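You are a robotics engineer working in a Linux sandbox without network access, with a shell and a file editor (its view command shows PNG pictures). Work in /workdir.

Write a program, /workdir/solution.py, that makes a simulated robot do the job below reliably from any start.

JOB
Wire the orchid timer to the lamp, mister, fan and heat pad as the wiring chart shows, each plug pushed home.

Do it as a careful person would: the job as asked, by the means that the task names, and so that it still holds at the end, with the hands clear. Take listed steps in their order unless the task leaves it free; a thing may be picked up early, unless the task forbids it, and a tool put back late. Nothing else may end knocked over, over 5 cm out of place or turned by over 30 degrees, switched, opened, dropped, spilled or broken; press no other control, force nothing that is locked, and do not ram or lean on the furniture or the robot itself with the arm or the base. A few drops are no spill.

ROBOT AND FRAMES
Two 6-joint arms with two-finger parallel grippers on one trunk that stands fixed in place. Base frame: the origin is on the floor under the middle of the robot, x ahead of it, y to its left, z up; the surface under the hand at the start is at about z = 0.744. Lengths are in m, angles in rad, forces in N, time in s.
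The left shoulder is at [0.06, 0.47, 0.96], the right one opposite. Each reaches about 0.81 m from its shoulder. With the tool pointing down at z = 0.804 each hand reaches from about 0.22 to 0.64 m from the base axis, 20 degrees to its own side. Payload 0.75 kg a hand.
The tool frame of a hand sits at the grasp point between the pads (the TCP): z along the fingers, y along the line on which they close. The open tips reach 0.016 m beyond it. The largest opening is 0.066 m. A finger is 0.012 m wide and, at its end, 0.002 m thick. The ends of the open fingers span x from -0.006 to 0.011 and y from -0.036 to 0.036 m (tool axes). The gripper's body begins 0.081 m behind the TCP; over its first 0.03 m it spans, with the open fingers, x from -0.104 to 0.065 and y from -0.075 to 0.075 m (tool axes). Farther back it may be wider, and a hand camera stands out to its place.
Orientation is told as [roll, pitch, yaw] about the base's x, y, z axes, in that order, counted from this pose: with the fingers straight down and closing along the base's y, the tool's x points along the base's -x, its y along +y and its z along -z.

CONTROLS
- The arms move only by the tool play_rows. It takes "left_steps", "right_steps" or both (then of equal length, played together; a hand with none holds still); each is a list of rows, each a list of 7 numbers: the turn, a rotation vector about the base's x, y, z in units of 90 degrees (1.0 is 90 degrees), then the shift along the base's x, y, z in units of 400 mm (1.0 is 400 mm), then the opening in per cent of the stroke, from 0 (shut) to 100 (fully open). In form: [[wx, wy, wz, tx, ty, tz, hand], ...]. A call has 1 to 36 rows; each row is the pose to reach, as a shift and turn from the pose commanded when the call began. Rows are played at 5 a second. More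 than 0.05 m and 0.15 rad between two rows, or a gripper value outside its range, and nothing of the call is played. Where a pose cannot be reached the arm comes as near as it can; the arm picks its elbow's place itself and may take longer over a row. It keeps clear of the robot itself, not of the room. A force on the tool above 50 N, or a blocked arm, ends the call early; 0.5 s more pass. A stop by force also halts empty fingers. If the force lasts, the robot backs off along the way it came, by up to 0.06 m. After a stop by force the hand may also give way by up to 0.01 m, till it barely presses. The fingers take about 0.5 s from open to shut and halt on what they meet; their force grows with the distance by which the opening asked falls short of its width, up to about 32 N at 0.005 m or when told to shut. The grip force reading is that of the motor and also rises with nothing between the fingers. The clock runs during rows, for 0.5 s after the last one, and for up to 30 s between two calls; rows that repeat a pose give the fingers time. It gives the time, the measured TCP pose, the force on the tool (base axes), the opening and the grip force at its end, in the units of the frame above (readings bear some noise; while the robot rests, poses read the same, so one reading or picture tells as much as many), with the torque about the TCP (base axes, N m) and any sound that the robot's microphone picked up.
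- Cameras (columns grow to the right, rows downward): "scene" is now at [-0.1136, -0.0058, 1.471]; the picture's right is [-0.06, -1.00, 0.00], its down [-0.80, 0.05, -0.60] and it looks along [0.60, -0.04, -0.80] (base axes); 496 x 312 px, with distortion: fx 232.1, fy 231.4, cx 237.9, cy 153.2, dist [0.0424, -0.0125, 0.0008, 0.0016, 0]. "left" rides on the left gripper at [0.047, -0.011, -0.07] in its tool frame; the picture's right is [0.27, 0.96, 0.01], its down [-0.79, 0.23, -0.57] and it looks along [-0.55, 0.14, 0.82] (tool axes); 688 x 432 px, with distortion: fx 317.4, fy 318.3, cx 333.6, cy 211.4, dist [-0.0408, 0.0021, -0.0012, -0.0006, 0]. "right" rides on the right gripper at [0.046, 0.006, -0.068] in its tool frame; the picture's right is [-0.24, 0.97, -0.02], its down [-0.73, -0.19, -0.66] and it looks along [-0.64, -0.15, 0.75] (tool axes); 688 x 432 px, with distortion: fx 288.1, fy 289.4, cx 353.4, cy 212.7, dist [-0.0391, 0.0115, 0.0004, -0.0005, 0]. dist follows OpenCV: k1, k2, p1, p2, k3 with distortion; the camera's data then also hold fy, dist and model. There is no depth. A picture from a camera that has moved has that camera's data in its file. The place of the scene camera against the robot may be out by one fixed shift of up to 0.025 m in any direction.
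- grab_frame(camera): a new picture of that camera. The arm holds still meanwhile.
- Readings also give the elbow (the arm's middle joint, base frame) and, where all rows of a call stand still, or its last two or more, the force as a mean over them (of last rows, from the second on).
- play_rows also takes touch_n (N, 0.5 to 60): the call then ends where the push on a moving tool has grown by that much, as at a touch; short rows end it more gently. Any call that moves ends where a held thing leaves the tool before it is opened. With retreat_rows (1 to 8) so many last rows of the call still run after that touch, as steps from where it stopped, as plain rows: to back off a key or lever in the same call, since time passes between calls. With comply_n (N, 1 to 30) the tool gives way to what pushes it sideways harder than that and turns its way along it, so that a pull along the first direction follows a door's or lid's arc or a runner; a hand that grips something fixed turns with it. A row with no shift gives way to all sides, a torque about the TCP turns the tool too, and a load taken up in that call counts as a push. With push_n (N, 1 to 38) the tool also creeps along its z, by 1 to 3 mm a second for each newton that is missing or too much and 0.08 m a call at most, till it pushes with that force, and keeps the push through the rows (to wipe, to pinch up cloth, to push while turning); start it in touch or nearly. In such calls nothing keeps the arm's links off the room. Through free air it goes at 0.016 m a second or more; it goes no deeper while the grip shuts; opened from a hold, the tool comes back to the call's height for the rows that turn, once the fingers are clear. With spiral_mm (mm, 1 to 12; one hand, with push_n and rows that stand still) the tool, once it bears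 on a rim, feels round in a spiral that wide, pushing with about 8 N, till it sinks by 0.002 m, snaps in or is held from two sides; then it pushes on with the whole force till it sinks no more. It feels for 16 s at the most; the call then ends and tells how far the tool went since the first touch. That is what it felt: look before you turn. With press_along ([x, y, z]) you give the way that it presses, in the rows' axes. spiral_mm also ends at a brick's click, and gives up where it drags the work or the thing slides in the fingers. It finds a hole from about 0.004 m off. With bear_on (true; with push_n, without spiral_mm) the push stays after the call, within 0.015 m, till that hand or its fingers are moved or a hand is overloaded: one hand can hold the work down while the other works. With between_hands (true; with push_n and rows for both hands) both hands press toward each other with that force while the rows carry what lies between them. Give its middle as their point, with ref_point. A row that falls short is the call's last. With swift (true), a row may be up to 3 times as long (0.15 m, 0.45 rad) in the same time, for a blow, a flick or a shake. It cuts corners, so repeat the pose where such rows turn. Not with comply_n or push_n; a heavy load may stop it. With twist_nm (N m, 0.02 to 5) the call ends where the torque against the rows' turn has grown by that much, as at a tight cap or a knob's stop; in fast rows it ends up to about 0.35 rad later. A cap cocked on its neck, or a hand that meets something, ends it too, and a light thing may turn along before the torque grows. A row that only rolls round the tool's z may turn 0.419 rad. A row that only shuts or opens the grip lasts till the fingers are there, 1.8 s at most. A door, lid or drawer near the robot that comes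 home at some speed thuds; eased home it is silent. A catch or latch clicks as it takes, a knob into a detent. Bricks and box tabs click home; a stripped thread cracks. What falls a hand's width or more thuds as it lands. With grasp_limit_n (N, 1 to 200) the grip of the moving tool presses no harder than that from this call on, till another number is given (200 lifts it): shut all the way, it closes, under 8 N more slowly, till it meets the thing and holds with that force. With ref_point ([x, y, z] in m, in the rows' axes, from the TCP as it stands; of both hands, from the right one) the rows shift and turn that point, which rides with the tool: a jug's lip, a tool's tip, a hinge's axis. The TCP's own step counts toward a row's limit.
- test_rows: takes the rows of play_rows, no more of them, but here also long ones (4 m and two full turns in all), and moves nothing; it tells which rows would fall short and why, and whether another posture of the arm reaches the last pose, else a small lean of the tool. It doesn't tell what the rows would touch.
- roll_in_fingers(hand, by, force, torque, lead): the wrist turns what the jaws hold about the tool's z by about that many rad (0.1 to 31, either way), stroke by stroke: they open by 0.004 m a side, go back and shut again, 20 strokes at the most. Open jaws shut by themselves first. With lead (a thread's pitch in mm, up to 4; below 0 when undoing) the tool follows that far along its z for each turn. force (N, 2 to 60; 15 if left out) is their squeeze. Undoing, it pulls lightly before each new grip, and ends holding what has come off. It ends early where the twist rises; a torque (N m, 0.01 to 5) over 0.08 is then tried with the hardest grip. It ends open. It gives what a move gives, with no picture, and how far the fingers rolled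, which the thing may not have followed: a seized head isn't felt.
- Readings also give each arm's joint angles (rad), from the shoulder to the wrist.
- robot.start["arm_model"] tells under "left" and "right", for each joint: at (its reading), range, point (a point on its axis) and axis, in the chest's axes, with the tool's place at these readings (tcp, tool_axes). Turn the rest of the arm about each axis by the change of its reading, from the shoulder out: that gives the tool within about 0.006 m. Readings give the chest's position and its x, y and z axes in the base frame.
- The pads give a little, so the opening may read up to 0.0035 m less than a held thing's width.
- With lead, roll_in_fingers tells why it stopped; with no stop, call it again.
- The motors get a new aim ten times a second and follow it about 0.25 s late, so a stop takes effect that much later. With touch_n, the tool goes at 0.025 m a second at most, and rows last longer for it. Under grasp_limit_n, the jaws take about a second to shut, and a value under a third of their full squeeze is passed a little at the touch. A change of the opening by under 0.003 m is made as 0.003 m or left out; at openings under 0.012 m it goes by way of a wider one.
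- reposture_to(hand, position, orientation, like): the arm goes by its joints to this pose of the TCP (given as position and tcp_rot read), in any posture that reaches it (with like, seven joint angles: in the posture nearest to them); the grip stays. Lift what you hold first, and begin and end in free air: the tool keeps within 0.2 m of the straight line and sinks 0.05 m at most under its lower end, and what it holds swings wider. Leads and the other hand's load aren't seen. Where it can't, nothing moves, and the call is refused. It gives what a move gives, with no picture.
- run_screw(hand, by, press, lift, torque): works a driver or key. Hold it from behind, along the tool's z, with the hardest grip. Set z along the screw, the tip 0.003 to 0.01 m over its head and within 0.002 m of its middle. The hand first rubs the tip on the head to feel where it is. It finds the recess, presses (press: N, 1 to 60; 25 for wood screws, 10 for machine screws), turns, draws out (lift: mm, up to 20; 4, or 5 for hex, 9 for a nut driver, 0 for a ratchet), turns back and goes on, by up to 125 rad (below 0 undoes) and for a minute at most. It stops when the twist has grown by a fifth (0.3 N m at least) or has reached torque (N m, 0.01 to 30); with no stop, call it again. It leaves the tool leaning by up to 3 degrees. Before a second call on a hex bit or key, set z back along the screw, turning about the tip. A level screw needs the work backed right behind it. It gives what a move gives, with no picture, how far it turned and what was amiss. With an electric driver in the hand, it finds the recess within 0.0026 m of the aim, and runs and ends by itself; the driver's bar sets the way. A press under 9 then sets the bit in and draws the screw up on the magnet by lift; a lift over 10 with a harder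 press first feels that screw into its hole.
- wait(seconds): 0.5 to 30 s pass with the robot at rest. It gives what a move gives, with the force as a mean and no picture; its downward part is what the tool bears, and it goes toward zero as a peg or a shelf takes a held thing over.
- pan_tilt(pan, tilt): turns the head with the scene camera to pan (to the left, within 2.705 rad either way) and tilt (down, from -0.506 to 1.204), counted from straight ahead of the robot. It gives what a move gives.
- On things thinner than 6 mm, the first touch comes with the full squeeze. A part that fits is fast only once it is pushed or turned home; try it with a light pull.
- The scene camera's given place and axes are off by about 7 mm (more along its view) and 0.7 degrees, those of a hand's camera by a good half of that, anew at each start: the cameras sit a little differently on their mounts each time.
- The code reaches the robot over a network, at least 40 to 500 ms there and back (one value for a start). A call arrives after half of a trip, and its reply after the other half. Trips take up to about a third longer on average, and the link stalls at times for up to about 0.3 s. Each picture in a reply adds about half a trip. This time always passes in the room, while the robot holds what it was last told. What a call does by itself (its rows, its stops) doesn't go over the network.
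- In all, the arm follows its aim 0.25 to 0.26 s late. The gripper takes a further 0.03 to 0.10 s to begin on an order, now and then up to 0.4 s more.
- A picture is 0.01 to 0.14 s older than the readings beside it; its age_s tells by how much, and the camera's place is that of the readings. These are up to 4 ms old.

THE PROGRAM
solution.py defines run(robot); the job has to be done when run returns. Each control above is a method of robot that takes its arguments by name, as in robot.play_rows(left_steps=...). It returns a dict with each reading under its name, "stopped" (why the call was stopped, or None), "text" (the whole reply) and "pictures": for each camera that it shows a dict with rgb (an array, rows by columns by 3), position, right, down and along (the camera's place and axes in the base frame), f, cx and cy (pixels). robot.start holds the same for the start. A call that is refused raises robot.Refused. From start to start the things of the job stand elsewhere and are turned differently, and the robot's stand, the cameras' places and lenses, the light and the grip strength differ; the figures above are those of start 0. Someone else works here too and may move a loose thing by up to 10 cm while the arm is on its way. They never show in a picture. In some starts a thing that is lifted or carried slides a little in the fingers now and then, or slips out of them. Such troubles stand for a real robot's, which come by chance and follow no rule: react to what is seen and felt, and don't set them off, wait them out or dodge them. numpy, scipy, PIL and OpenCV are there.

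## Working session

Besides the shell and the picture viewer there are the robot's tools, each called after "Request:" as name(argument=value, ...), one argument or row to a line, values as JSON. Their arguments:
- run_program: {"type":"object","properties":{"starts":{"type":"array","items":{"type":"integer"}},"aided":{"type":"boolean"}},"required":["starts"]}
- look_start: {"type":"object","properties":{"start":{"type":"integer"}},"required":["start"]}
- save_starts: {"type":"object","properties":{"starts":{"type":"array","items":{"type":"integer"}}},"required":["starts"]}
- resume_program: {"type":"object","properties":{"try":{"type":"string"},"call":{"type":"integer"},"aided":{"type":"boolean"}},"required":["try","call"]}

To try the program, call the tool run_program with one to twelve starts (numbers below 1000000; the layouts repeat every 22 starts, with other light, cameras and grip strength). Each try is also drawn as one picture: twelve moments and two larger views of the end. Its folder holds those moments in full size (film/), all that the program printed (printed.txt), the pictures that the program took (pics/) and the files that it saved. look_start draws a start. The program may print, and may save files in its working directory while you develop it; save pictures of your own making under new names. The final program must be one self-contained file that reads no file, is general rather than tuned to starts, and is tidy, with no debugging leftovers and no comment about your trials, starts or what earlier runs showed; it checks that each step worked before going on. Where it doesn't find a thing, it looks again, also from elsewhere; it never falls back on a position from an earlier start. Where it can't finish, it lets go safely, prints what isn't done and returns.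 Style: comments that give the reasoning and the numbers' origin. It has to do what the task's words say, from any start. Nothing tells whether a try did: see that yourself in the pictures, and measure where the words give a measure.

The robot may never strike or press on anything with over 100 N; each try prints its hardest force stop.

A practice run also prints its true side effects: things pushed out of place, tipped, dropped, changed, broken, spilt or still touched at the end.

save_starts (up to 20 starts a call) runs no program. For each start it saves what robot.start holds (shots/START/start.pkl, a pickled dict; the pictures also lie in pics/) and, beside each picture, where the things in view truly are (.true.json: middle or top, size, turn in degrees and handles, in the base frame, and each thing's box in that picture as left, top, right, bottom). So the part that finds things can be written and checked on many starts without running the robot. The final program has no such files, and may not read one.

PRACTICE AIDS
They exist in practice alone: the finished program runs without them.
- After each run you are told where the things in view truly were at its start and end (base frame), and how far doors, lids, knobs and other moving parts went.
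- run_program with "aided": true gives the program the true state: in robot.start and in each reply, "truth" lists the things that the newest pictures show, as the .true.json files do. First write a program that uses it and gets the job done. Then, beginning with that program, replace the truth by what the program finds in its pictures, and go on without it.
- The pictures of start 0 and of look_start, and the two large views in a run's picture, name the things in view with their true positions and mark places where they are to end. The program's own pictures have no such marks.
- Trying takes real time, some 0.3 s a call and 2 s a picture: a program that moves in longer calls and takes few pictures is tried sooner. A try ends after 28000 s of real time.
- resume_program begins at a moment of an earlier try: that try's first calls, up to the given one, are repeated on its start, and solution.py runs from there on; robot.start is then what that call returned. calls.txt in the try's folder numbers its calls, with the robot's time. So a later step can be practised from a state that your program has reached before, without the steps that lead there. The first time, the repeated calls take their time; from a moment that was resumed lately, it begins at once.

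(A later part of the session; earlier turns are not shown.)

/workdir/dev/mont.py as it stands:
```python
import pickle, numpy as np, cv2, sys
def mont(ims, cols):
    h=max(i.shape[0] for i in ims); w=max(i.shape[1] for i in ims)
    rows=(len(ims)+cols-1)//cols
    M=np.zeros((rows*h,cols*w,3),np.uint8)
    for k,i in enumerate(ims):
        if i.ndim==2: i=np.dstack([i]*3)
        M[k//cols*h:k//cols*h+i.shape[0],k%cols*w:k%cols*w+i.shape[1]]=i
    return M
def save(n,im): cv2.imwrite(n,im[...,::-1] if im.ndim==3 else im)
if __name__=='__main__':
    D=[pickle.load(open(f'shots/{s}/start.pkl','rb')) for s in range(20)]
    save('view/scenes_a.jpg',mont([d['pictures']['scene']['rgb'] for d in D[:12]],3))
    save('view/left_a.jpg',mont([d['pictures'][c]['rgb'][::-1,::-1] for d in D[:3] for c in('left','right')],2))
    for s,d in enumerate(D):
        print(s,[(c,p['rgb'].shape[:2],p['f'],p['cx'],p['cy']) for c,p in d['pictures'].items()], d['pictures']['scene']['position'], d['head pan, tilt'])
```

```bash
cd /workdir; grep -v -e '^  move' -e '^left' -e '^right' -e '^chest' -e '^head' runs/008_start0/printed.txt | cut -c1-190 | sed "s/'name': 'barrel plug', //; s/'size': .0.013, 0.013, 0.046.,//; s/  */ /g" | head -90
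```

```text
time: 4.4
time: 7.3
grip 0.0122 32.3
{'centre': [0.462, -0.315, 0.777], 'yaw': 84.0, 'tilt': 89, 'foot_top_z': [0.769, 0.785]} [0.3609 0.4267 2.0185 0.063 0.4046 0.3991]
push 0 [-3.6 0.2 0.7] [ 1. -0. -6.] [0. 0.] [ -0. -30. -15. -8. -3. 10.] [[0.464, -0.314, 0.781], 83.0, 90]
push 0 [-3. -0.5 -1.5] [-6. -3. 3.] [0. 0.] [ -4. -3. -15. -1. -2. 1.] [[0.464, -0.315, 0.778], 83.0, 90]
push 1 [-1.6 -1.1 -1.2] [-0. -0. -7.] [0.2 0.7] [ -4. -27. -15. 3. -7. -6.] [[0.466, -0.315, 0.779], 83.0, 90]
push 2 [ 0.1 -0.2 0.1] [-8. -3. -1.] [0.5 1.3] [ -4. -12. -20. -5. -2. 1.] [[0.467, -0.315, 0.78], 83.0, 90]
push 4 [ 1.3 0.3 -0.4] [-12. -4. 2.] [0.5 1.3] [-10. -6. -22. -12. -6. 5.] [[0.468, -0.314, 0.78], 83.0, 90]
push 6 [ 2.2 0.2 -0.7] [-16. -6. 2.] [0.5 1.5] [-17. -8. -23. -5. -14. 2.] [[0.469, -0.315, 0.779], 83.0, 89]
push 8 [ 2.6 0.2 -0.6] [-13. -2. -2.] [0.4 1.8] [-23. -18. -28. -4. -20. -5.] [[0.469, -0.315, 0.779], 83.0, 89]
push 10 [ 2.5 0.1 -0.4] [-14. -1. -3.] [0.4 2.1] [-30. -16. -34. 2. -20. -11.] [[0.47, -0.315, 0.779], 83.0, 90]
push 12 [ 3.4 -0.1 -0.7] [-18. -3. 0.] [0.3 2.3] [-33. -13. -37. -3. -18. -4.] [[0.47, -0.315, 0.779], 83.0, 90]
push 14 [ 4. -0. -0.5] [-24. -5. 0.] [0.4 2.7] [-37. -14. -38. -9. -24. 1.] [[0.471, -0.315, 0.779], 83.0, 89]
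push 17 [ 4.9 -0.2 -0.9] [-22. -2. -4.] [0.4 2.9] [-44. -19. -44. -10. -27. -0.] [[0.472, -0.315, 0.779], 83.0, 90]
36 ['heard: snap']
push 20 [ 7.3 -0.3 -0.6] [-25. -3. -7.] [0.4 3.4] [-52. -24. -46. 5. -28. -13.] [[0.474, -0.315, 0.779], 83.0, 90]
push 23 [ 8.3 -0.1 -0.9] [-34. -6. -1.] [0.5 3.7] [-56. -21. -53. -18. -34. 16.] [[0.475, -0.316, 0.779], 84.0, 89]
push 26 [ 8.3 -0.3 -0.9] [-33. -3. -3.] [0.5 4.1] [-64. -26. -63. -8. -35. 2.] [[0.475, -0.316, 0.779], 84.0, 89]
push 29 [ 8.3 -0.3 -1.1] [-37. -5. -3.] [0.6 4.6] [-72. -30. -63. -15. -47. 6.] [[0.475, -0.316, 0.779], 84.0, 89]
{'centre': [0.475, -0.316, 0.779], 'yaw': 84.0, 'tilt': 89, 'foot_top_z': [0.771, 0.787]}
grip 0.0122 31.7
{'centre': [0.477, -0.187, 0.782], 'yaw': 83.0, 'tilt': 90, 'foot_top_z': [0.774, 0.79]} [ 0.6227 0.5866 1.6936 -0.1222 0.5581 0.822
push 0 [-2.5 -0.3 -2.9] [-7. -6. 2.] [0. 0.] [ -5. -5. -16. 3. 5. -2.] [[0.477, -0.188, 0.777], 84.0, 89]
push 0 [-1.6 0.9 -0.7] [ 3. 2. -6.] [0. 0.] [ -3. -37. -10. -2. 1. 4.] [[0.478, -0.187, 0.78], 84.0, 89]
push 1 [ 0.6 -0.8 0.1] [-3. -3. -0.] [-0.3 0.4] [ -6. -16. -14. 0. 1. -2.] [[0.48, -0.188, 0.78], 84.0, 90]
push 2 [ 1.8 -0.7 -0.8] [-8. -7. 3.] [-0. 0.3] [-10. -4. -17. 1. 3. -4.] [[0.481, -0.189, 0.779], 84.0, 90]
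push 4 [ 2.5 -0.7 -1.5] [-10. -4. 2.] [0.2 0.7] [-16. -7. -20. -6. -2. 1.] [[0.482, -0.189, 0.779], 84.0, 89]
push 6 [ 3.1 -0.3 -0.9] [-8. -3. -2.] [0.4 1.4] [-23. -19. -21. -6. -8. -1.] [[0.483, -0.189, 0.78], 84.0, 89]
push 8 [ 3.6 -0. -0.8] [-15. -7. -2.] [0.5 1.9] [-34. -18. -23. -6. -16. -6.] [[0.483, -0.188, 0.78], 84.0, 89]
push 10 [ 4. -0.1 -0.8] [-12. -4. -4.] [0.5 2.2] [-41. -25. -25. -12. -19. -1.] [[0.483, -0.188, 0.78], 84.0, 89]
push 12 [ 4.1 -0.1 -0.8] [-19. -8. -6.] [0.5 2.6] [-48. -25. -29. -15. -21. 2.] [[0.483, -0.188, 0.78], 84.0, 89]
push 14 [ 4.4 -0.1 -0.7] [-17. -3. -5.] [0.6 3.1] [-55. -27. -33. -20. -22. 6.] [[0.484, -0.188, 0.78], 84.0, 89]
push 17 [ 5.6 -0.3 -0.7] [-22. -4. -4.] [0.6 3.4] [-65. -23. -35. -19. -24. 0.] [[0.485, -0.189, 0.78], 83.0, 89]
push 20 [ 7.7 -0. -0.6] [-24. -7. -3.] [0.7 3.8] [-78. -22. -40. -19. -20. -0.] [[0.487, -0.189, 0.78], 84.0, 89]
78 ['heard: snap']
push 23 [ 9.9 -0.1 -0.9] [-31. -9. -2.] [0.7 4.1] [-91. -25. -39. -22. -29. 2.] [[0.489, -0.189, 0.78], 84.0, 89]
push 26 [ 9.8 0. -0.9] [-32. -7. -5.] [0.7 4.5] [-106. -31. -50. -25. -32. 0.] [[0.489, -0.189, 0.78], 84.0, 89]
push 29 [ 9.7 0. -0.8] [-37. -10. -8.] [0.7 5. ] [-118. -37. -54. -27. -38. 0.] [[0.489, -0.189, 0.78], 84.0, 89]
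{'centre': [0.489, -0.189, 0.779], 'yaw': 84.0, 'tilt': 89, 'foot_top_z': [0.771, 0.788]}
grip 0.0122 31.7
{'centre': [0.451, -0.449, 0.778], 'yaw': 83.0, 'tilt': 89, 'foot_top_z': [0.771, 0.785]} [ 0.0825 0.3815 2.0695 -0.0894 0.5355 0.22
push 0 [-2.2 -0.4 1.4] [-0. 0. -6.] [0. 0.] [ -2. -28. -16. -5. -0. 3.] [[0.453, -0.449, 0.781], 83.0, 90]
push 0 [-1.2 -0.5 -1.1] [-9. 0. 2.] [0. 0.] [ -5. -3. -14. 7. 1. -10.] [[0.454, -0.449, 0.779], 83.0, 89]
push 1 [-1. -0.5 -0.8] [-10. -1. -0.] [0.1 0.5] [ -4. -13. -15. -6. -6. 5.] [[0.454, -0.449, 0.779], 83.0, 89]
push 2 [-0.7 -0.6 -0.5] [-6. -1. -2.] [0.3 0.9] [ -2. -19. -18. -2. -11. -3.] [[0.454, -0.45, 0.779], 83.0, 89]
push 4 [ 0.2 -0.3 0.2] [-14. -2. -2.] [0.5 1.2] [ -4. -12. -19. -5. -17. 3.] [[0.455, -0.449, 0.78], 83.0, 89]
push 6 [ 1.2 0.2 -0.2] [-18. -3. 3.] [0.6 1.1] [ -5. -7. -22. -7. -19. 1.] [[0.456, -0.449, 0.779], 83.0, 89]
push 8 [ 1.6 0.1 -0.3] [-20. -2. 3.] [0.5 1.2] [ -7. -8. -30. -13. -17. 8.] [[0.456, -0.449, 0.779], 83.0, 89]
push 10 [ 1.9 0.1 -0.3] [-20. -2. 5.] [0.5 1.3] [-10. -8. -33. -1. -20. -6.] [[0.457, -0.449, 0.779], 83.0, 89]
push 12 [ 2.4 -0.1 -0.3] [-23. -1. 7.] [0.5 1.5] [-14. -10. -37. -2. -21. -4.] [[0.457, -0.449, 0.779], 83.0, 90]
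push 14 [ 3. -0.1 -0.5] [-27. -2. 4.] [0.5 1.7] [-16. -12. -39. 0. -24. -7.] [[0.458, -0.449, 0.779], 83.0, 89]
push 17 [ 4.4 0.2 -0. ] [-26. -2. -2.] [0.5 1.9] [-19. -18. -42. 0. -32. -10.] [[0.459, -0.449, 0.779], 83.0, 89]
118 ['heard: snap']
push 20 [ 7. -0. -0.2] [-27. -2. -2.] [0.5 1.9] [-21. -18. -46. 1. -29. -11.] [[0.462, -0.45, 0.779], 83.0, 90]
push 23 [ 7.3 -0.3 -0.4] [-35. -2. 1.] [0.5 2. ] [-21. -17. -56. -9. -35. 4.] [[0.462, -0.45, 0.779], 84.0, 90]
push 26 [ 7.5 -0.3 -0.5] [-37. -2. 3.] [0.6 2.2] [-20. -20. -60. -11. -46. 6.] [[0.462, -0.45, 0.779], 84.0, 90]
push 29 [ 7.5 -0.3 -0.5] [-43. -3. -2.] [0.6 2.4] [-21. -27. -65. -17. -52. 12.] [[0.462, -0.45, 0.779], 84.0, 90]
{'centre': [0.462, -0.45, 0.779], 'yaw': 84.0, 'tilt': 90, 'foot_top_z': [0.772, 0.786]}
grip 0.0122 32.2
{'centre': [0.489, -0.073, 0.78], 'yaw': 83.0, 'tilt': 90, 'foot_top_z': [0.771, 0.788]} [0.7449 0.7603 1.3957 0.0172 0.5673 0.8598]
push 0 [-2.8 0.4 -1.5] [-6. -5. 4.] [0. 0.] [ -5. -7. -14. -2. 1. 1.] [[0.489, -0.073, 0.779], 84.0, 90]
push 0 [-0.8 1.2 0.6] [ 2. 3. -2.] [0. 0.] [ -4. -31. -9. -2. -0. -1.] [[0.491, -0.072, 0.781], 83.0, 90]
push 1 [ 1.5 -1. -1.6] [-8. -8. 2.] [-0.3 -0.3] [ -8. -7. -14. -7. 3. 9.] [[0.493, -0.074, 0.779], 84.0, 90]
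push 2 [ 2.2 -0.3 -1.7] [-11. -9. 3.] [-0. 0.5] [-13. -11. -13. -7. -6. 6.] [[0.494, -0.074, 0.779], 84.0, 90]
push 4 [ 3.4 0.1 -1.3] [ 0. 7. -6.] [0.1 1.4] [-26. -41. -14. -4. -5. -4.] [[0.495, -0.073, 0.779], 83.0, 90]
push 6 [ 3.6 -0. -0.9] [-11. -7. -5.] [0. 2.] [-37. -27. -24. -8. -7. -3.] [[0.495, -0.074, 0.779], 84.0, 90]
push 8 [ 3.9 -0.2 -0.9] [-17. -9. -4.] [0. 2.5] [-48. -24. -27. -12. -12. -1.] [[0.496, -0.074, 0.779], 83.0, 90]
push 10 [ 4. -0. -0.5] [-18. -11. -3.] [0.1 2.9] [-60. -23. -26. -11. -19. -6.] [[0.496, -0.074, 0.78], 83.0, 89]
push 12 [ 4.1 0. -0.5] [-15. -4. -6.] [0.1 3.2] [-69. -30. -21. -19. -25. -1.] [[0.496, -0.074, 0.78], 83.0, 89]
push 14 [ 4.8 -0. -0.8] [-10. 3. -6.] [0.1 3.4] [-78. -36. -20. -25. -20. 4.] [[0.497, -0.074, 0.78], 83.0, 89]
push 17 [ 5.2 -0.1 -0.7] [-23. -8. -6.] [0.1 3.8] [-96. -28. -38. -23. -20. -3.] [[0.497, -0.074, 0.78], 83.0, 89]
push 20 [ 6.8 -0.1 -0.8] [-27. -9. -3.] [0.2 4.2] [-112. -24. -38. -25. -21. -2.] [[0.498, -0.074, 0.779], 83.0, 89]
160 ['heard: snap']
push 23 [ 9.9 0.1 -0.7] [-29. -10. -4.] [0.2 4.6] [-127. -28. -36. -23. -23. 2.] [[0.502, -0.075, 0.779], 84.0, 89]
161 ['stops so far: 1', 'stopped in row 2 (right hand): the arm was blocked; the commanded pose is now the measured one']
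push 26 [10.1 -0. -0.9] [-0. -2. 2.] [0.2 4.9] [0. 0. 0. 0. 0. 0.] [[0.502, -0.075, 0.779], 84.0, 89]
163 ['stops so far: 1']
164 ['stops so far: 1']
165 ['stops so far: 1']
{'centre': [0.502, -0.075, 0.779], 'yaw': 84.0, 'tilt': 89, 'foot_top_z': [0.771, 0.788]}
167 ['stops so far: 1']
169 ['stops so far: 1']
170 ['stops so far: 1']
171 ['stops so far: 1']
172 ['stops so far: 1']
173 ['stops so far: 1']
174 ['stops so far: 1']
175 ['stops so far: 1']
177 ['stops so far: 1']
```

```bash
cd /workdir && ls -la . dev runs && cat dev/kin.py
```

```text
.:
total 44
drwxr-xr-x  8 agent agent 4096 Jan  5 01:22 .
drwxr-xr-x 22 root  root  4096 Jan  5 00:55 ..
drwxr-xr-x  2 agent agent 4096 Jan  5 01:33 dev
drwxr-xr-x  2 agent agent 4096 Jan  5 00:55 pics
drwxr-xr-x 11 agent agent 4096 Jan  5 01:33 runs
drwxr-xr-x 42 agent agent 4096 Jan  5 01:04 shots
-rw-r--r--  1 agent agent 7646 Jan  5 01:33 solution.py
drwxr-xr-x  3 agent agent 4096 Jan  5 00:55 start0
drwxr-xr-x  2 agent agent 4096 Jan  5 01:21 view

dev:
total 88
drwxr-xr-x 2 agent agent 4096 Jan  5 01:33 .
drwxr-xr-x 8 agent agent 4096 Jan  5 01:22 ..
-rw-r--r-- 1 agent agent 3519 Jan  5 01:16 ba.py
-rw-r--r-- 1 agent agent  337 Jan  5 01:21 board0.pkl
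-rw-r--r-- 1 agent agent 2810 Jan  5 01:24 fing.py
-rw-r--r-- 1 agent agent 2429 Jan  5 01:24 fing2.py
-rw-r--r-- 1 agent agent 2022 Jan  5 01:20 fiterr.py
-rw-r--r-- 1 agent agent 2600 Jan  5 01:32 geo.py
-rw-r--r-- 1 agent agent 1957 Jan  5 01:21 holes0.py
-rw-r--r-- 1 agent agent 3682 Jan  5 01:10 kin.py
-rw-r--r-- 1 agent agent 1418 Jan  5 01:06 lib0.py
-rw-r--r-- 1 agent agent  871 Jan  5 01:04 m2.py
-rw-r--r-- 1 agent agent 1733 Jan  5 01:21 m3.py
-rw-r--r-- 1 agent agent  533 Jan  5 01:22 m4.py
-rw-r--r-- 1 agent agent  807 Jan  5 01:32 m5.py
-rw-r--r-- 1 agent agent 1370 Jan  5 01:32 m6.py
-rw-r--r-- 1 agent agent  907 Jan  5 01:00 mont.py
-rw-r--r-- 1 agent agent  833 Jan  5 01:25 stiff.py
-rw-r--r-- 1 agent agent  856 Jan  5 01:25 stiff2.py
-rw-r--r-- 1 agent agent 3399 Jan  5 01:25 t2.py
-rw-r--r-- 1 agent agent  885 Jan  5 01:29 t3.py
-rw-r--r-- 1 agent agent 3964 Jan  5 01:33 t4.py

runs:
total 44
drwxr-xr-x 11 agent agent 4096 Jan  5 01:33 .
drwxr-xr-x  8 agent agent 4096 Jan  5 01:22 ..
drwxr-xr-x  3 agent agent 4096 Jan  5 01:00 002_start1
drwxr-xr-x  4 agent agent 4096 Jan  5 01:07 004_start0
drwxr-xr-x  4 agent agent 4096 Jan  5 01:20 005_start0
drwxr-xr-x  4 agent agent 4096 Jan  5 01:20 005_start22
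drwxr-xr-x  4 agent agent 4096 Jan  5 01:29 006_start0
drwxr-xr-x  4 agent agent 4096 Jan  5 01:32 007_start0
drwxr-xr-x  4 agent agent 4096 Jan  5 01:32 007_start3
drwxr-xr-x  4 agent agent 4096 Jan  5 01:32 007_start7
drwxr-xr-x  4 agent agent 4096 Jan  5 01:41 008_start0
import numpy as np, pickle
from scipy.spatial.transform import Rotation as Rot
R0=np.diag([-1.,1,-1])
UPPER,FORE,HAND,CRANK=0.3059,0.300,0.1997,0.196
SIDE={'left':1,'right':-1}
LIM=np.array([[-3.05,3.05],[-1.81,1.22],[0.035,3.1],[-3.05,3.05],[-1.83,2.19],[-3.05,3.05]])
def rx(a): c,s=np.cos(a),np.sin(a); return np.array([[1,0,0],[0,c,-s],[0,s,c]])
def ry(a): c,s=np.cos(a),np.sin(a); return np.array([[c,0,s],[0,1,0],[-s,0,c]])
def rz(a): c,s=np.cos(a),np.sin(a); return np.array([[c,-s,0],[s,c,0],[0,0,1]])
def shoulder(h): return np.array([.06,.47*SIDE[h],.96])
def fk(h,q,full=False):
    s=-SIDE[h]
    A=rz(s*q[0]); e=shoulder(h)+A@ry(q[1]+CRANK)[:,2]*UPPER
    B=A@ry(q[1]+q[2]); w=e+B[:,2]*FORE
    C=B@rz(s*q[3]); D=C@ry(q[4]); R=D@rz(s*q[5])
    p=w+R[:,2]*HAND
    if full: return p,R,np.array([shoulder(h),shoulder(h),e,w,w,w]),np.array([[0,0,s],A[:,1],A[:,1],s*B[:,2],C[:,1],s*R[:,2]])
    return p,R
def ik(h,p,R):
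    s=-SIDE[h]
    w=np.array(p)-R[:,2]*HAND-shoulder(h); d=np.linalg.norm(w)
    if d>UPPER+FORE-1e-4: return None
    a=np.arctan2(w[1],w[0]); el=np.arctan2(np.hypot(w[0],w[1]),w[2])
    u=el-np.arccos((UPPER**2+d*d-FORE**2)/(2*UPPER*d)); f=el+np.arccos((FORE**2+d*d-UPPER**2)/(2*FORE*d))
    M=(rz(a)@ry(f)).T@R
    return np.array([s*a,u-CRANK,f-u+CRANK,s*np.arctan2(M[1,2],M[0,2]),np.arccos(np.clip(M[2,2],-1,1)),s*np.arctan2(M[2,1],-M[2,0])])
def ori(tilt,yaw=0,lean=0): return rz(np.radians(yaw))@rx(np.radians(-lean))@ry(np.radians(-tilt))@R0
def q6(r,h): return np.delete(np.array(r[h+'_joint angles']),2)
def pose(r,h): return np.array(r[h+'_position']),Rot.from_euler('xyz',r[h+'_tcp_rot']).as_matrix()@R0
class Bot:
    def __init__(s,robot):
        s.r=robot; s.last=robot.start; s.log=[('start',{},robot.start)]
        s.g={h:min(100,round(robot.start[h+'_width']/.066*100)) for h in SIDE}
        s.cmd={h:pose(robot.start,h) for h in SIDE}
    def call(s,name,tag='',**k):
        r=getattr(s.r,name)(**k); s.log.append((name+':'+tag,k,r))
        if 'left_position' in r: s.last=r
        return r
    def pose(s,h): return pose(s.last,h)
    def play(s,h,poses,g=None,tag='',**k):
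        if g is not None: s.g[h]=g
        p0,Ra=s.cmd[h]
        rows=[[*(Rot.from_matrix(R@Ra.T).as_rotvec()/(np.pi/2)),*((p-p0)/.4),s.g[h]] for p,R in poses]
        r=s.call('play_rows',tag,**{h+'_steps':np.array(rows).tolist()},**k)
        s.cmd[h]=poses[-1]
        ex=[l for l in r['text'].split('\n') if not l.startswith(('left_','right_','chest','head','time')) and 'allow a turn' not in l]
        if ex: print(len(s.log)-1,ex)
        if 'now the measured' in r['text'] or 'out of reach' in r['text']: s.cmd[h]=s.pose(h)
        r['cmd']=dict(s.cmd)
        return r
    def goq(s,h,p,R,hold=1,**k):
        qa=ik(h,*s.cmd[h]); qb=ik(h,p,R)
        if qb is None or qb[4]<.25 or qb[4]>2.1 or qb[2]<.7 or qb[1]>1.15 or abs(qb[5])>2.9 or abs(qb[3])>2.2: return None
        for n in range(1,36):
            P=[fk(h,qa+(qb-qa)*t) for t in np.linspace(0,1,n+1)]
            if abs(qb-qa).max()/n<.2 and all(np.linalg.norm(a[0]-b[0])<.035 and Rot.from_matrix(a[1]@b[1].T).magnitude()<.13 for a,b in zip(P,P[1:])): break
        return s.play(h,P[1:]+P[-1:]*hold,**k)
    def line(s,h,p,R=None,step=.02,hold=1,**k):
        p0,Ra=s.cmd[h]; R=Ra if R is None else R; w=Rot.from_matrix(R@Ra.T).as_rotvec(); d=np.array(p)-p0
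        n=max(1,int(np.ceil(max(np.linalg.norm(d)/step,np.linalg.norm(w)/.1))))
        return s.play(h,[(p0+d*t,Rot.from_rotvec(w*t).as_matrix()@Ra) for t in list(np.arange(1,n+1)/n)+[1]*hold],**k)
    def pic(s,c,tag=''): return s.call('grab_frame',tag,camera=c)
    def save(s): pickle.dump(s.log,open('log.pkl','wb'))
```

```bash
cd /workdir && cat dev/t4.py && cat dev/geo.py && cat dev/fing2.py dev/fing.py dev/holes0.py
```

```text
def jac(h,q,off=np.zeros(3)):
    p,R,pts,ax=fk(h,q,True); return np.vstack([np.cross(ax,p+R@off-pts).T,ax.T])
DQ={'right':np.array([-.9,-3.3,1.4,30.7,-8.5,-.4])/1e3,'left':np.array([3.3,5.1,-10.5,-38.9,54,-107.3])/1e3}
BAND=np.array([3,16,5.5,1.5,2,2])/1e3
KJ=np.array([80,290,260,90,135,30.])
class B2(Bot):
    mid={h:np.array([0,-10,-15,0,0,0])/1e3 for h in SIDE}
    def q(s,h): return ik(h,*s.pose(h))
    def true(s,h): return fk(h,s.q(h)+DQ[h])
    def qrows(s,h,Q,**k):
        q0=s.q(h); r=s.play(h,[fk(h,q) for q in Q],**k); q=s.q(h); lag=ik(h,*s.cmd[h])-q
        return r,q-q0,lag
    def move(s,h,p,R,tol=.0008,tries=5,step=.02,**k):
        qt=ik(h,p,R)-DQ[h]
        for i in range(tries):
            q=s.q(h); e=qt-q; pt,Rt=s.true(h); err=np.linalg.norm(pt-p)
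            if i and err<tol: break
            sg=np.clip(e/.0015,-1,1)
            n=int(min(34,max(2,np.ceil(1.5*max(err/step,abs(e).max()/.08)))))
            t=np.arange(1,n+1)/n; t=t*t*(3-2*t)
            r,d,lag=s.qrows(h,[q+e*a+s.mid[h]+sg*BAND for a in t],tag='move%d'%i,**k)
            s.mid[h]=s.mid[h]+.6*(np.where(abs(d)>.002,lag-np.sign(d)*BAND,np.clip(s.mid[h],lag-BAND,lag+BAND))-s.mid[h])
            print('  move',i,((s.true(h)[0]-p)*1e3).round(1),(e*1e3).round(1),(d*1e3).round(1),(lag*1e3).round(1))
def near(r,p): return min([t for t in r['truth'] if t['name']=='barrel plug'],key=lambda t:np.linalg.norm(t['centre']-p))
def run(robot):
    np.set_printoptions(suppress=True,linewidth=200,precision=4)
    b=B2(robot)
    try:
        for h in SIDE:
            p=np.array([.30,.40*SIDE[h],1.05]); b.goq(h,p,ori(0)); r=b.call('reposture_to',hand=h,position=p.tolist(),orientation=[0,0,0],like=b.last[h+'_joint angles']); print(r['text']); b.cmd[h]=(p,ori(0))
        for h,at,hole,lean,tilt in[('right',(.449,-.316),[0.4891,-0.3119,0.7801],-10,15),('right',(.467,-.181),[0.5018,-0.185,0.7803],-10,15),('right',(.407,-.399),[0.4768,-0.4467,0.7799],0,10),('right',(.415,-.078),[0.5136,-0.0703,0.7803],-20,15),('left',(.478,.04),[0.5262,0.0567,0.7805],20,15),('left',(.449,.222),[0.5418,0.1911,0.7806],10,15)]:
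            t=near(b.pic('scene'),np.r_[at,.75]); yaw=t['yaw']-90; c=np.array(t['centre'])+[-.001,.004,0]; c[2]=.7507; R=ori(tilt,yaw); d=rz(np.radians(yaw))[:,0]
            G=np.array([.002,0,.0085])
            tcp=c-d*.002-R@G
            b.move(h,tcp+[0,0,.08],R,tries=1,g=50)
            b.move(h,tcp+[0,0,.02],R,tries=1)
            b.move(h,tcp,R,tol=.0015); b.pic(h,'open')
            p,Rt=b.true(h); off=Rt.T@(c+d*.023-p); off[1]=0
            r=b.play(h,[b.cmd[h]]*3,g=0); print('grip',r[h+'_width'],r[h+'_finger_force'])
            b.move(h,tcp+[-.02,0,.05],R,tries=1)
            R=ori(tilt,-5.8,lean); B=rz(np.radians(-5.8)); f=B[:,0]; hole=np.array(hole)
            b.move(h,hole-f*.03-R@off+[0,0,.01],R,tries=1)
            b.move(h,hole-f*.015-R@off,R,tries=2); r=b.pic(h,'front')
            b.move(h,hole-f*.003-R@off,R); print(near(b.last,hole),b.q(h))
            I=np.zeros(3)
            for F in [0,0,1,2,4,6,8,10,12,14,17,20,23,26,29]:
                p,Rt=b.true(h); e=(p+Rt@off-hole)@B; q=b.q(h)
                qd=ik(h,hole+f*(e[0]+.002)-R@off,R)-DQ[h]
                if F: I[1:]-=e[1:]*[300,500]
                c=qd+b.mid[h]+np.clip((qd-q)/.002,-1,1)*BAND+jac(h,q,off)[:3].T@(B@(I+[F,0,0]))/KJ
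                r,dq,lag=b.qrows(h,[(c+ik(h,*b.cmd[h]))/2,c],tag='push'); p,Rt=b.true(h)
                print('push',F,((p+Rt@off-hole)@B*1e3).round(1),(r[h+'_ft_force']@B).round(),I.round(1)[1:],(lag*1e3).round(),[near(r,hole)[k] for k in('centre','yaw','tilt')])
                if 'click' in r['text'] or r['stopped'] or np.linalg.norm(e[1:])>.006: break
            b.pic(h,'in')
            b.line(h,*fk(h,b.q(h)+b.mid[h])); b.play(h,[b.cmd[h]]*3,g=45)
            b.move(h,p+[-.01,0,.06],Rt,tries=1); r=b.pic(h,'after'); print(near(r,hole))
            b.goq(h,[.30,.40*SIDE[h],1.05],ori(0),g=100)
    finally: b.save()
import numpy as np, cv2, pickle, json
def K(p): return np.array([[p['f'],0,p['cx']],[0,p.get('fy',p['f']),p['cy']],[0,0,1.]])
def Rc(p): return np.array([p['right'],p['down'],p['along']]).T
def ray(p,uv):
    n=cv2.undistortPoints(np.array(uv,float).reshape(-1,1,2),K(p),np.array(p['dist'],float)).reshape(-1,2)
    return np.c_[n,np.ones(len(n))]@Rc(p).T
def onz(p,uv,z):
    r=ray(p,uv); o=np.array(p['position'])
    return o+r*((z-o[2])/r[:,2])[:,None]
from mont import mont, save
np.set_printoptions(precision=4,suppress=True,linewidth=160)
def loadpics(run):
    L=pickle.load(open(f'{run}/log.pkl','rb')); out=[]; last=None
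    for i,(n,k,r) in enumerate(L):
        if 'left_position' in r: last=r
        for c,p in r['pictures'].items():
            out.append(dict(p,i=i,cam=c,tag=n,read=last,truth=r.get('truth')))
    return out
from scipy.spatial.transform import Rotation as Rot
def truepics(run,mincnt=60):
    P=[p for p in loadpics(run) if p['cam']!='scene']; B=pickle.load(open(run+'/ba.pkl','rb')); x=pickle.load(open(run+'/gauge.pkl','rb'))
    cnt=np.bincount(B['ci'][B['e']<1]); G=Rot.from_rotvec(x[3:6]).as_matrix(); o=np.array([.45,-.1,.8]); out={}
    for i,p in enumerate(P):
        if cnt[i]<mincnt: continue
        R=G@B['R'][i]; out[i]=dict(p,position=G@(B['C'][i]-o)*(1+x[6])+o+x[:3],right=R[:,0],down=R[:,1],along=R[:,2])
    return out
def proj(p,X):
    X=np.asarray(X,float); Y=(X-p['position'])@Rc(p); x,y=Y[...,0]/Y[...,2],Y[...,1]/Y[...,2]; k1,k2,p1,p2,_=p['dist']; r=x*x+y*y; g=1+k1*r+k2*r*r
    return np.stack([p['f']*(x*g+2*p1*x*y+p2*(r+2*x*x))+p['cx'],p['fy']*(y*g+p1*(r+2*y*y)+2*p2*x*y)+p['cy']],-1)
def ortho(p,o,u,v,w,h):
    g=np.mgrid[:h,:w]; uv=proj(p,np.array(o)+g[1][...,None]*np.array(u)+g[0][...,None]*np.array(v)).astype(np.float32)
    return cv2.remap(p['rgb'],uv[...,0],uv[...,1],cv2.INTER_CUBIC)
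def triang(obs):
    A=np.zeros((3,3));b=np.zeros(3)
    for p,uv in obs:
        d=ray(p,uv)[0]; d/=np.linalg.norm(d); M=np.eye(3)-np.outer(d,d); A+=M; b+=M@p['position']
    return np.linalg.solve(A,b)
def plot(series,w=260,h=230,title=''):
    im=np.full((h,w,3),255,np.uint8); A=np.vstack([np.c_[x,y] for x,y in series]); lo,hi=A.min(0),A.max(0)
    for (x,y),c in zip(series,[(255,0,0),(0,0,255),(0,160,0),(200,120,0),(160,0,160),(0,160,160)]*9):
        q=((np.c_[x,y]-lo)/(hi-lo+1e-12)*[w-20,-(h-40)]+[10,h-10]).astype(np.int32); cv2.polylines(im,[q],False,c,1)
        for a in q: cv2.circle(im,tuple(map(int,a)),1,c,-1)
    cv2.putText(im,'%s x%.1f..%.1f y%.1f..%.1f'%(title,lo[0],hi[0],lo[1],hi[1]),(2,14),0,.38,(0,0,0),1); return im
import sys,os; sys.path.insert(0,'dev')
from fing import *
def edges(m,w):
    P=[];T=[]
    for s in(1,-1):
        A=np.array([m[0],w/2+m[4],m[1]]);B=np.array([m[2],w/2+m[4],m[3]]); Ao=A+[0,m[9],0]
        for a,b,n in[(Ao+np.array([m[5],m[6],-1])*.03,Ao,10),(A,B,8),(B,B+np.array([m[7],m[8],-1])*.03,10)]:
            P.append((a+np.outer(np.linspace(.15,.85,n),b-a))*[1,s,1]); T.append(np.tile((b-a)*[1,s,1]*s,(n,1)))
    return np.vstack(P),np.vstack(T)
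def fit(p,m,w):
    g=cv2.GaussianBlur(p['rgb'].max(2).astype(np.float32),(0,0),.7); P,T=edges(m,w); t=np.zeros(3)
    S=lambda uv: map_coordinates(g,[uv[...,1],uv[...,0]],order=1,mode='nearest')
    uv=proj(p,P); n=proj(p,P+T*.01)-uv; n=n[:,::-1]*[1,-1]/np.linalg.norm(n,axis=1)[:,None]
    if (S(uv+n*25)-S(uv-n*12)).mean()<0: n=-n
    G=np.mgrid[-.008:.0081:.0008,-.008:.0081:.0008,-.012:.0121:.003].reshape(3,-1).T@Rc(p).T; U=proj(p,P+G[:,None])
    t=G[np.minimum(np.log((S(U+n*3)+10)/(S(U-n*3)+10)),.8).mean(1).argmax()]
    for it in range(3):
        uv=proj(p,P+t); k=np.arange(-4,4.1,.25); pr=S(uv[:,None]+n[:,None]*k[:,None]); d=np.maximum(np.diff(pr,axis=1),0)**3+1e-9; e=uv+n*((d@(k[1:]-.125))/d.sum(1))[:,None]
        s=least_squares(lambda t:((proj(p,P+t/1e3)-e)*n).sum(1),t*1e3,loss='cauchy',f_scale=.5); t=s.x/1e3
    return t,e,n,np.median(abs(s.fun))
D=[]
for s in os.listdir('shots'):
    d=pickle.load(open(f'shots/{s}/start.pkl','rb'))
    for h in SIDE: D.append(toolcam(d['pictures'][h],d,h))
m=np.array([.010,.017,-.001,.017,0,.2,.39,-.33,.08,0.0005])
for it in range(4):
    F=[fit(p,m,.066) for p in D]
    def res(m):
        P,_=edges(m,.066); o=[]
        for p,(t,e,n,q) in zip(D,F):
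            f=lambda t:((proj(p,P+t)-e)*n).sum(1); r=f(t); J=np.array([(f(t+a*1e-4)-r)/1e-4 for a in np.eye(3)]).T; ok=abs(((proj(p,edges(m0,.066)[0]+t)-e)*n).sum(1))<2.5
            dt=-np.linalg.lstsq(J[ok],r[ok],rcond=None)[0]; o+=[(r+J@dt)[ok]/.3,(t+dt)/.003]
        return np.r_[np.concatenate(o),m[4]*1e5]
    m0=m.copy(); m=least_squares(res,m,method='lm',x_scale='jac').x; T=np.array([f[0] for f in F])
    print(m,np.percentile([f[3] for f in F],[50,90,100]),T.mean(0),T.std(0),abs(T).max(0))
print(np.std([f[0]@Rc(p) for p,f in zip(D,F)],0))
for p in loadpics('runs/004_start0'):
    if p['cam']=='scene': continue
    w=p['read'][p['cam']+'_width']; q=toolcam(p,p['read'],p['cam'])
    if w>.01: f=fit(q,m,w); print(p['cam'],w,f[0]*1e3,f[3])
import sys,os; sys.path.insert(0,'dev')
from geo import *
from kin import *
from scipy.optimize import least_squares
from scipy.ndimage import map_coordinates
def toolcam(p,read,h):
    t,R=pose(read,h); return dict(p,position=R.T@(p['position']-t),right=R.T@p['right'],down=R.T@p['down'],along=R.T@p['along'])
def corners(p,w):
    g=p['rgb'].max(2).astype(np.float32); out=[]
    for sg in(1,-1):
        uv=proj(p,[0,sg*w/2,.012]); pa=cv2.getRectSubPix(g,(70,70),tuple(uv)); lo,hi=np.percentile(pa,[12,70])
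        big=cv2.resize(g,None,fx=4,fy=4,interpolation=cv2.INTER_LINEAR)
        cs,_=cv2.findContours((big<lo+(hi-lo)*.42).astype(np.uint8),cv2.RETR_EXTERNAL,cv2.CHAIN_APPROX_NONE)
        cs=[(c[:,0]+.5)/4-.5 for c in cs if len(c)>1500]; c=min(cs,key=lambda c:np.linalg.norm(c-uv,axis=1).min())
        dirn=proj(p,[.02,sg*(w/2-.008),.02])-uv; d=np.linalg.norm(c-uv,axis=1); i=np.argmax(c@dirn-1e6*(d>45)); c=np.roll(c,400-i,0)[:800]
        c=c[np.linalg.norm(c-c[400],axis=1)<75]
        v=cv2.approxPolyDP(c.astype(np.float32),2.2,False)[:,0]
        if len(v)!=4: print(v.round().tolist()) if os.environ.get("V") else 0; return None
        if np.linalg.norm(v[1]-v[0])<np.linalg.norm(v[3]-v[2]): v=v[::-1]
        L=[]
        for a,b in zip(v,v[1:]):
            t=(c-a)@(b-a)/((b-a)@(b-a)); e=np.linalg.norm(a+np.outer(t,b-a)-c,axis=1); q=c[(t>.15)&(t<.85)&(e<3)]
            m=q.mean(0); n=np.linalg.svd(q-m,full_matrices=False)[2][1]; L.append(np.r_[n,-n@m])
        A=np.cross(L[0],L[1]);B=np.cross(L[1],L[2]); out.append([v[0],A[:2]/A[2],B[:2]/B[2],v[3]])
    return np.array(out)
def solve(p,c,w):
    r=[[ray(p,c[s,k])[0] for k in range(4)] for s in(0,1)]; o=[]
    for k in(1,2):
        t=np.linalg.lstsq(np.c_[r[0][k],-r[1][k]],[0,w,0],rcond=None)[0]; o+=list(p['position']+(r[0][k]*t[0]+r[1][k]*t[1])/2)
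    return np.array(o)*1e3
if __name__=='__main__':
    for p in loadpics('runs/004_start0'):
        if p['cam']=='scene': continue
        w=p['read'][p['cam']+'_width']; q=toolcam(p,p['read'],p['cam']); c=corners(q,w) if w>.01 else None
        if c is not None: print(p['cam'],w,solve(q,c,w).round(1))
    D=[]
    for s in os.listdir('shots'):
        d=pickle.load(open(f'shots/{s}/start.pkl','rb'))
        for h in SIDE:
            q=toolcam(d['pictures'][h],d,h); c=corners(q,.066)
            if c is not None: D.append((q,c,solve(q,c,.066)))
    A=np.array([d[2] for d in D]); print(len(A),np.median(A,0),A.std(0),np.median(A[:,3:]-A[:,:3],0),(A[:,3:]-A[:,:3]).std(0),A.min(0),A.max(0))
    N=[[],[]]
    for q,c,_ in D:
        for s,sg in enumerate((1,-1)):
            r=ray(q,c[s])*[1,sg,1]
            for k,(a,b) in enumerate([(0,1),(2,3)]): n=np.cross(r[a],r[b]); N[k].append(n/np.linalg.norm(n))
    for n in N: U,S,V=np.linalg.svd(n); print(S,V[2]/-V[2,2])
import sys; sys.path.insert(0,'dev')
from geo import *
def blobs(p):
    g=cv2.cvtColor(p['rgb'],cv2.COLOR_RGB2GRAY).astype(np.float32); bg=cv2.morphologyEx(g,cv2.MORPH_CLOSE,np.ones((19,19)))
    d=1-g/np.maximum(bg,1); n,l,st,c=cv2.connectedComponentsWithStats(((d>.3)&(bg>120)).astype(np.uint8))
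    return np.array([c[i] for i in range(1,n) if 6<st[i,4]<200 and st[i,4]>.6*st[i,2]*st[i,3] and .5<st[i,2]/st[i,3]<2])
for run in('runs/005_start22','runs/005_start0'):
    P=truepics(run); Bl={i:blobs(p) for i,p in P.items()}
    H=[]
    for y0,y1 in[(.17,.23),(.03,.09),(-.1,-.05),(-.13,-.1),(-.17,-.135),(-.21,-.17),(-.35,-.29),(-.49,-.43)]:
        x0=.535+.085*(y0+.1)
        G=np.mgrid[x0-.02:x0+.02:.0015,y0:y1:.0015,.755:.775:.0015].reshape(3,-1).T; sc=np.zeros(len(G))
        from scipy.spatial import cKDTree
        for i,p in P.items(): sc+=np.exp(-cKDTree(Bl[i]).query(np.clip(proj(p,G),-1e4,1e4))[0]**2/4)
        X=G[sc.argmax()]
        for it in range(2):
            obs=[]
            for i,p in P.items():
                d=np.linalg.norm(Bl[i]-proj(p,X),axis=1)
                if d.min()<2: obs.append((p,Bl[i][d.argmin()]))
            X=triang(obs)
        H.append(X); print(X,len(obs),np.median([np.linalg.norm(proj(p,X)-uv) for p,uv in obs]))
    H=np.array(H); o=H[2:6].mean(0); u=H[0]-H[7]; u/=np.linalg.norm(u); f=np.cross(u,[0,0,1]); f/=np.linalg.norm(f); z=np.cross(f,u)
    print((H-o)@np.array([f,u,z]).T*1e3,o,u)
pickle.dump((o,f,u,z),open('dev/board0.pkl','wb'))
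def med(o_,a,b,w,h,near):
    ims=np.array([ortho(p,o_,a,b,w,h) for p in P.values()],np.float32); ims[ims.max(3)<45]=np.nan
    return np.nan_to_num(np.nanmedian(ims,0)).astype(np.uint8)
s=.0005
A=med(o+u*.38+z*.04,-u*s,-z*s,1520,140,0); B=med(o+u*.38+z*.24+f*.03,-u*s,-z*s,1520,500,0); C=med(o+u*.38+z*.028+f*.1,-u*s,-f*s,1520,240,0); D=med(o+u*.38-z*.013+f*.14,-u*s,-f*s,1520,340,0)
M=np.vstack([A,B,C,D]); M[::20,::20]=(255,0,0); save('view/a.png',M)
```

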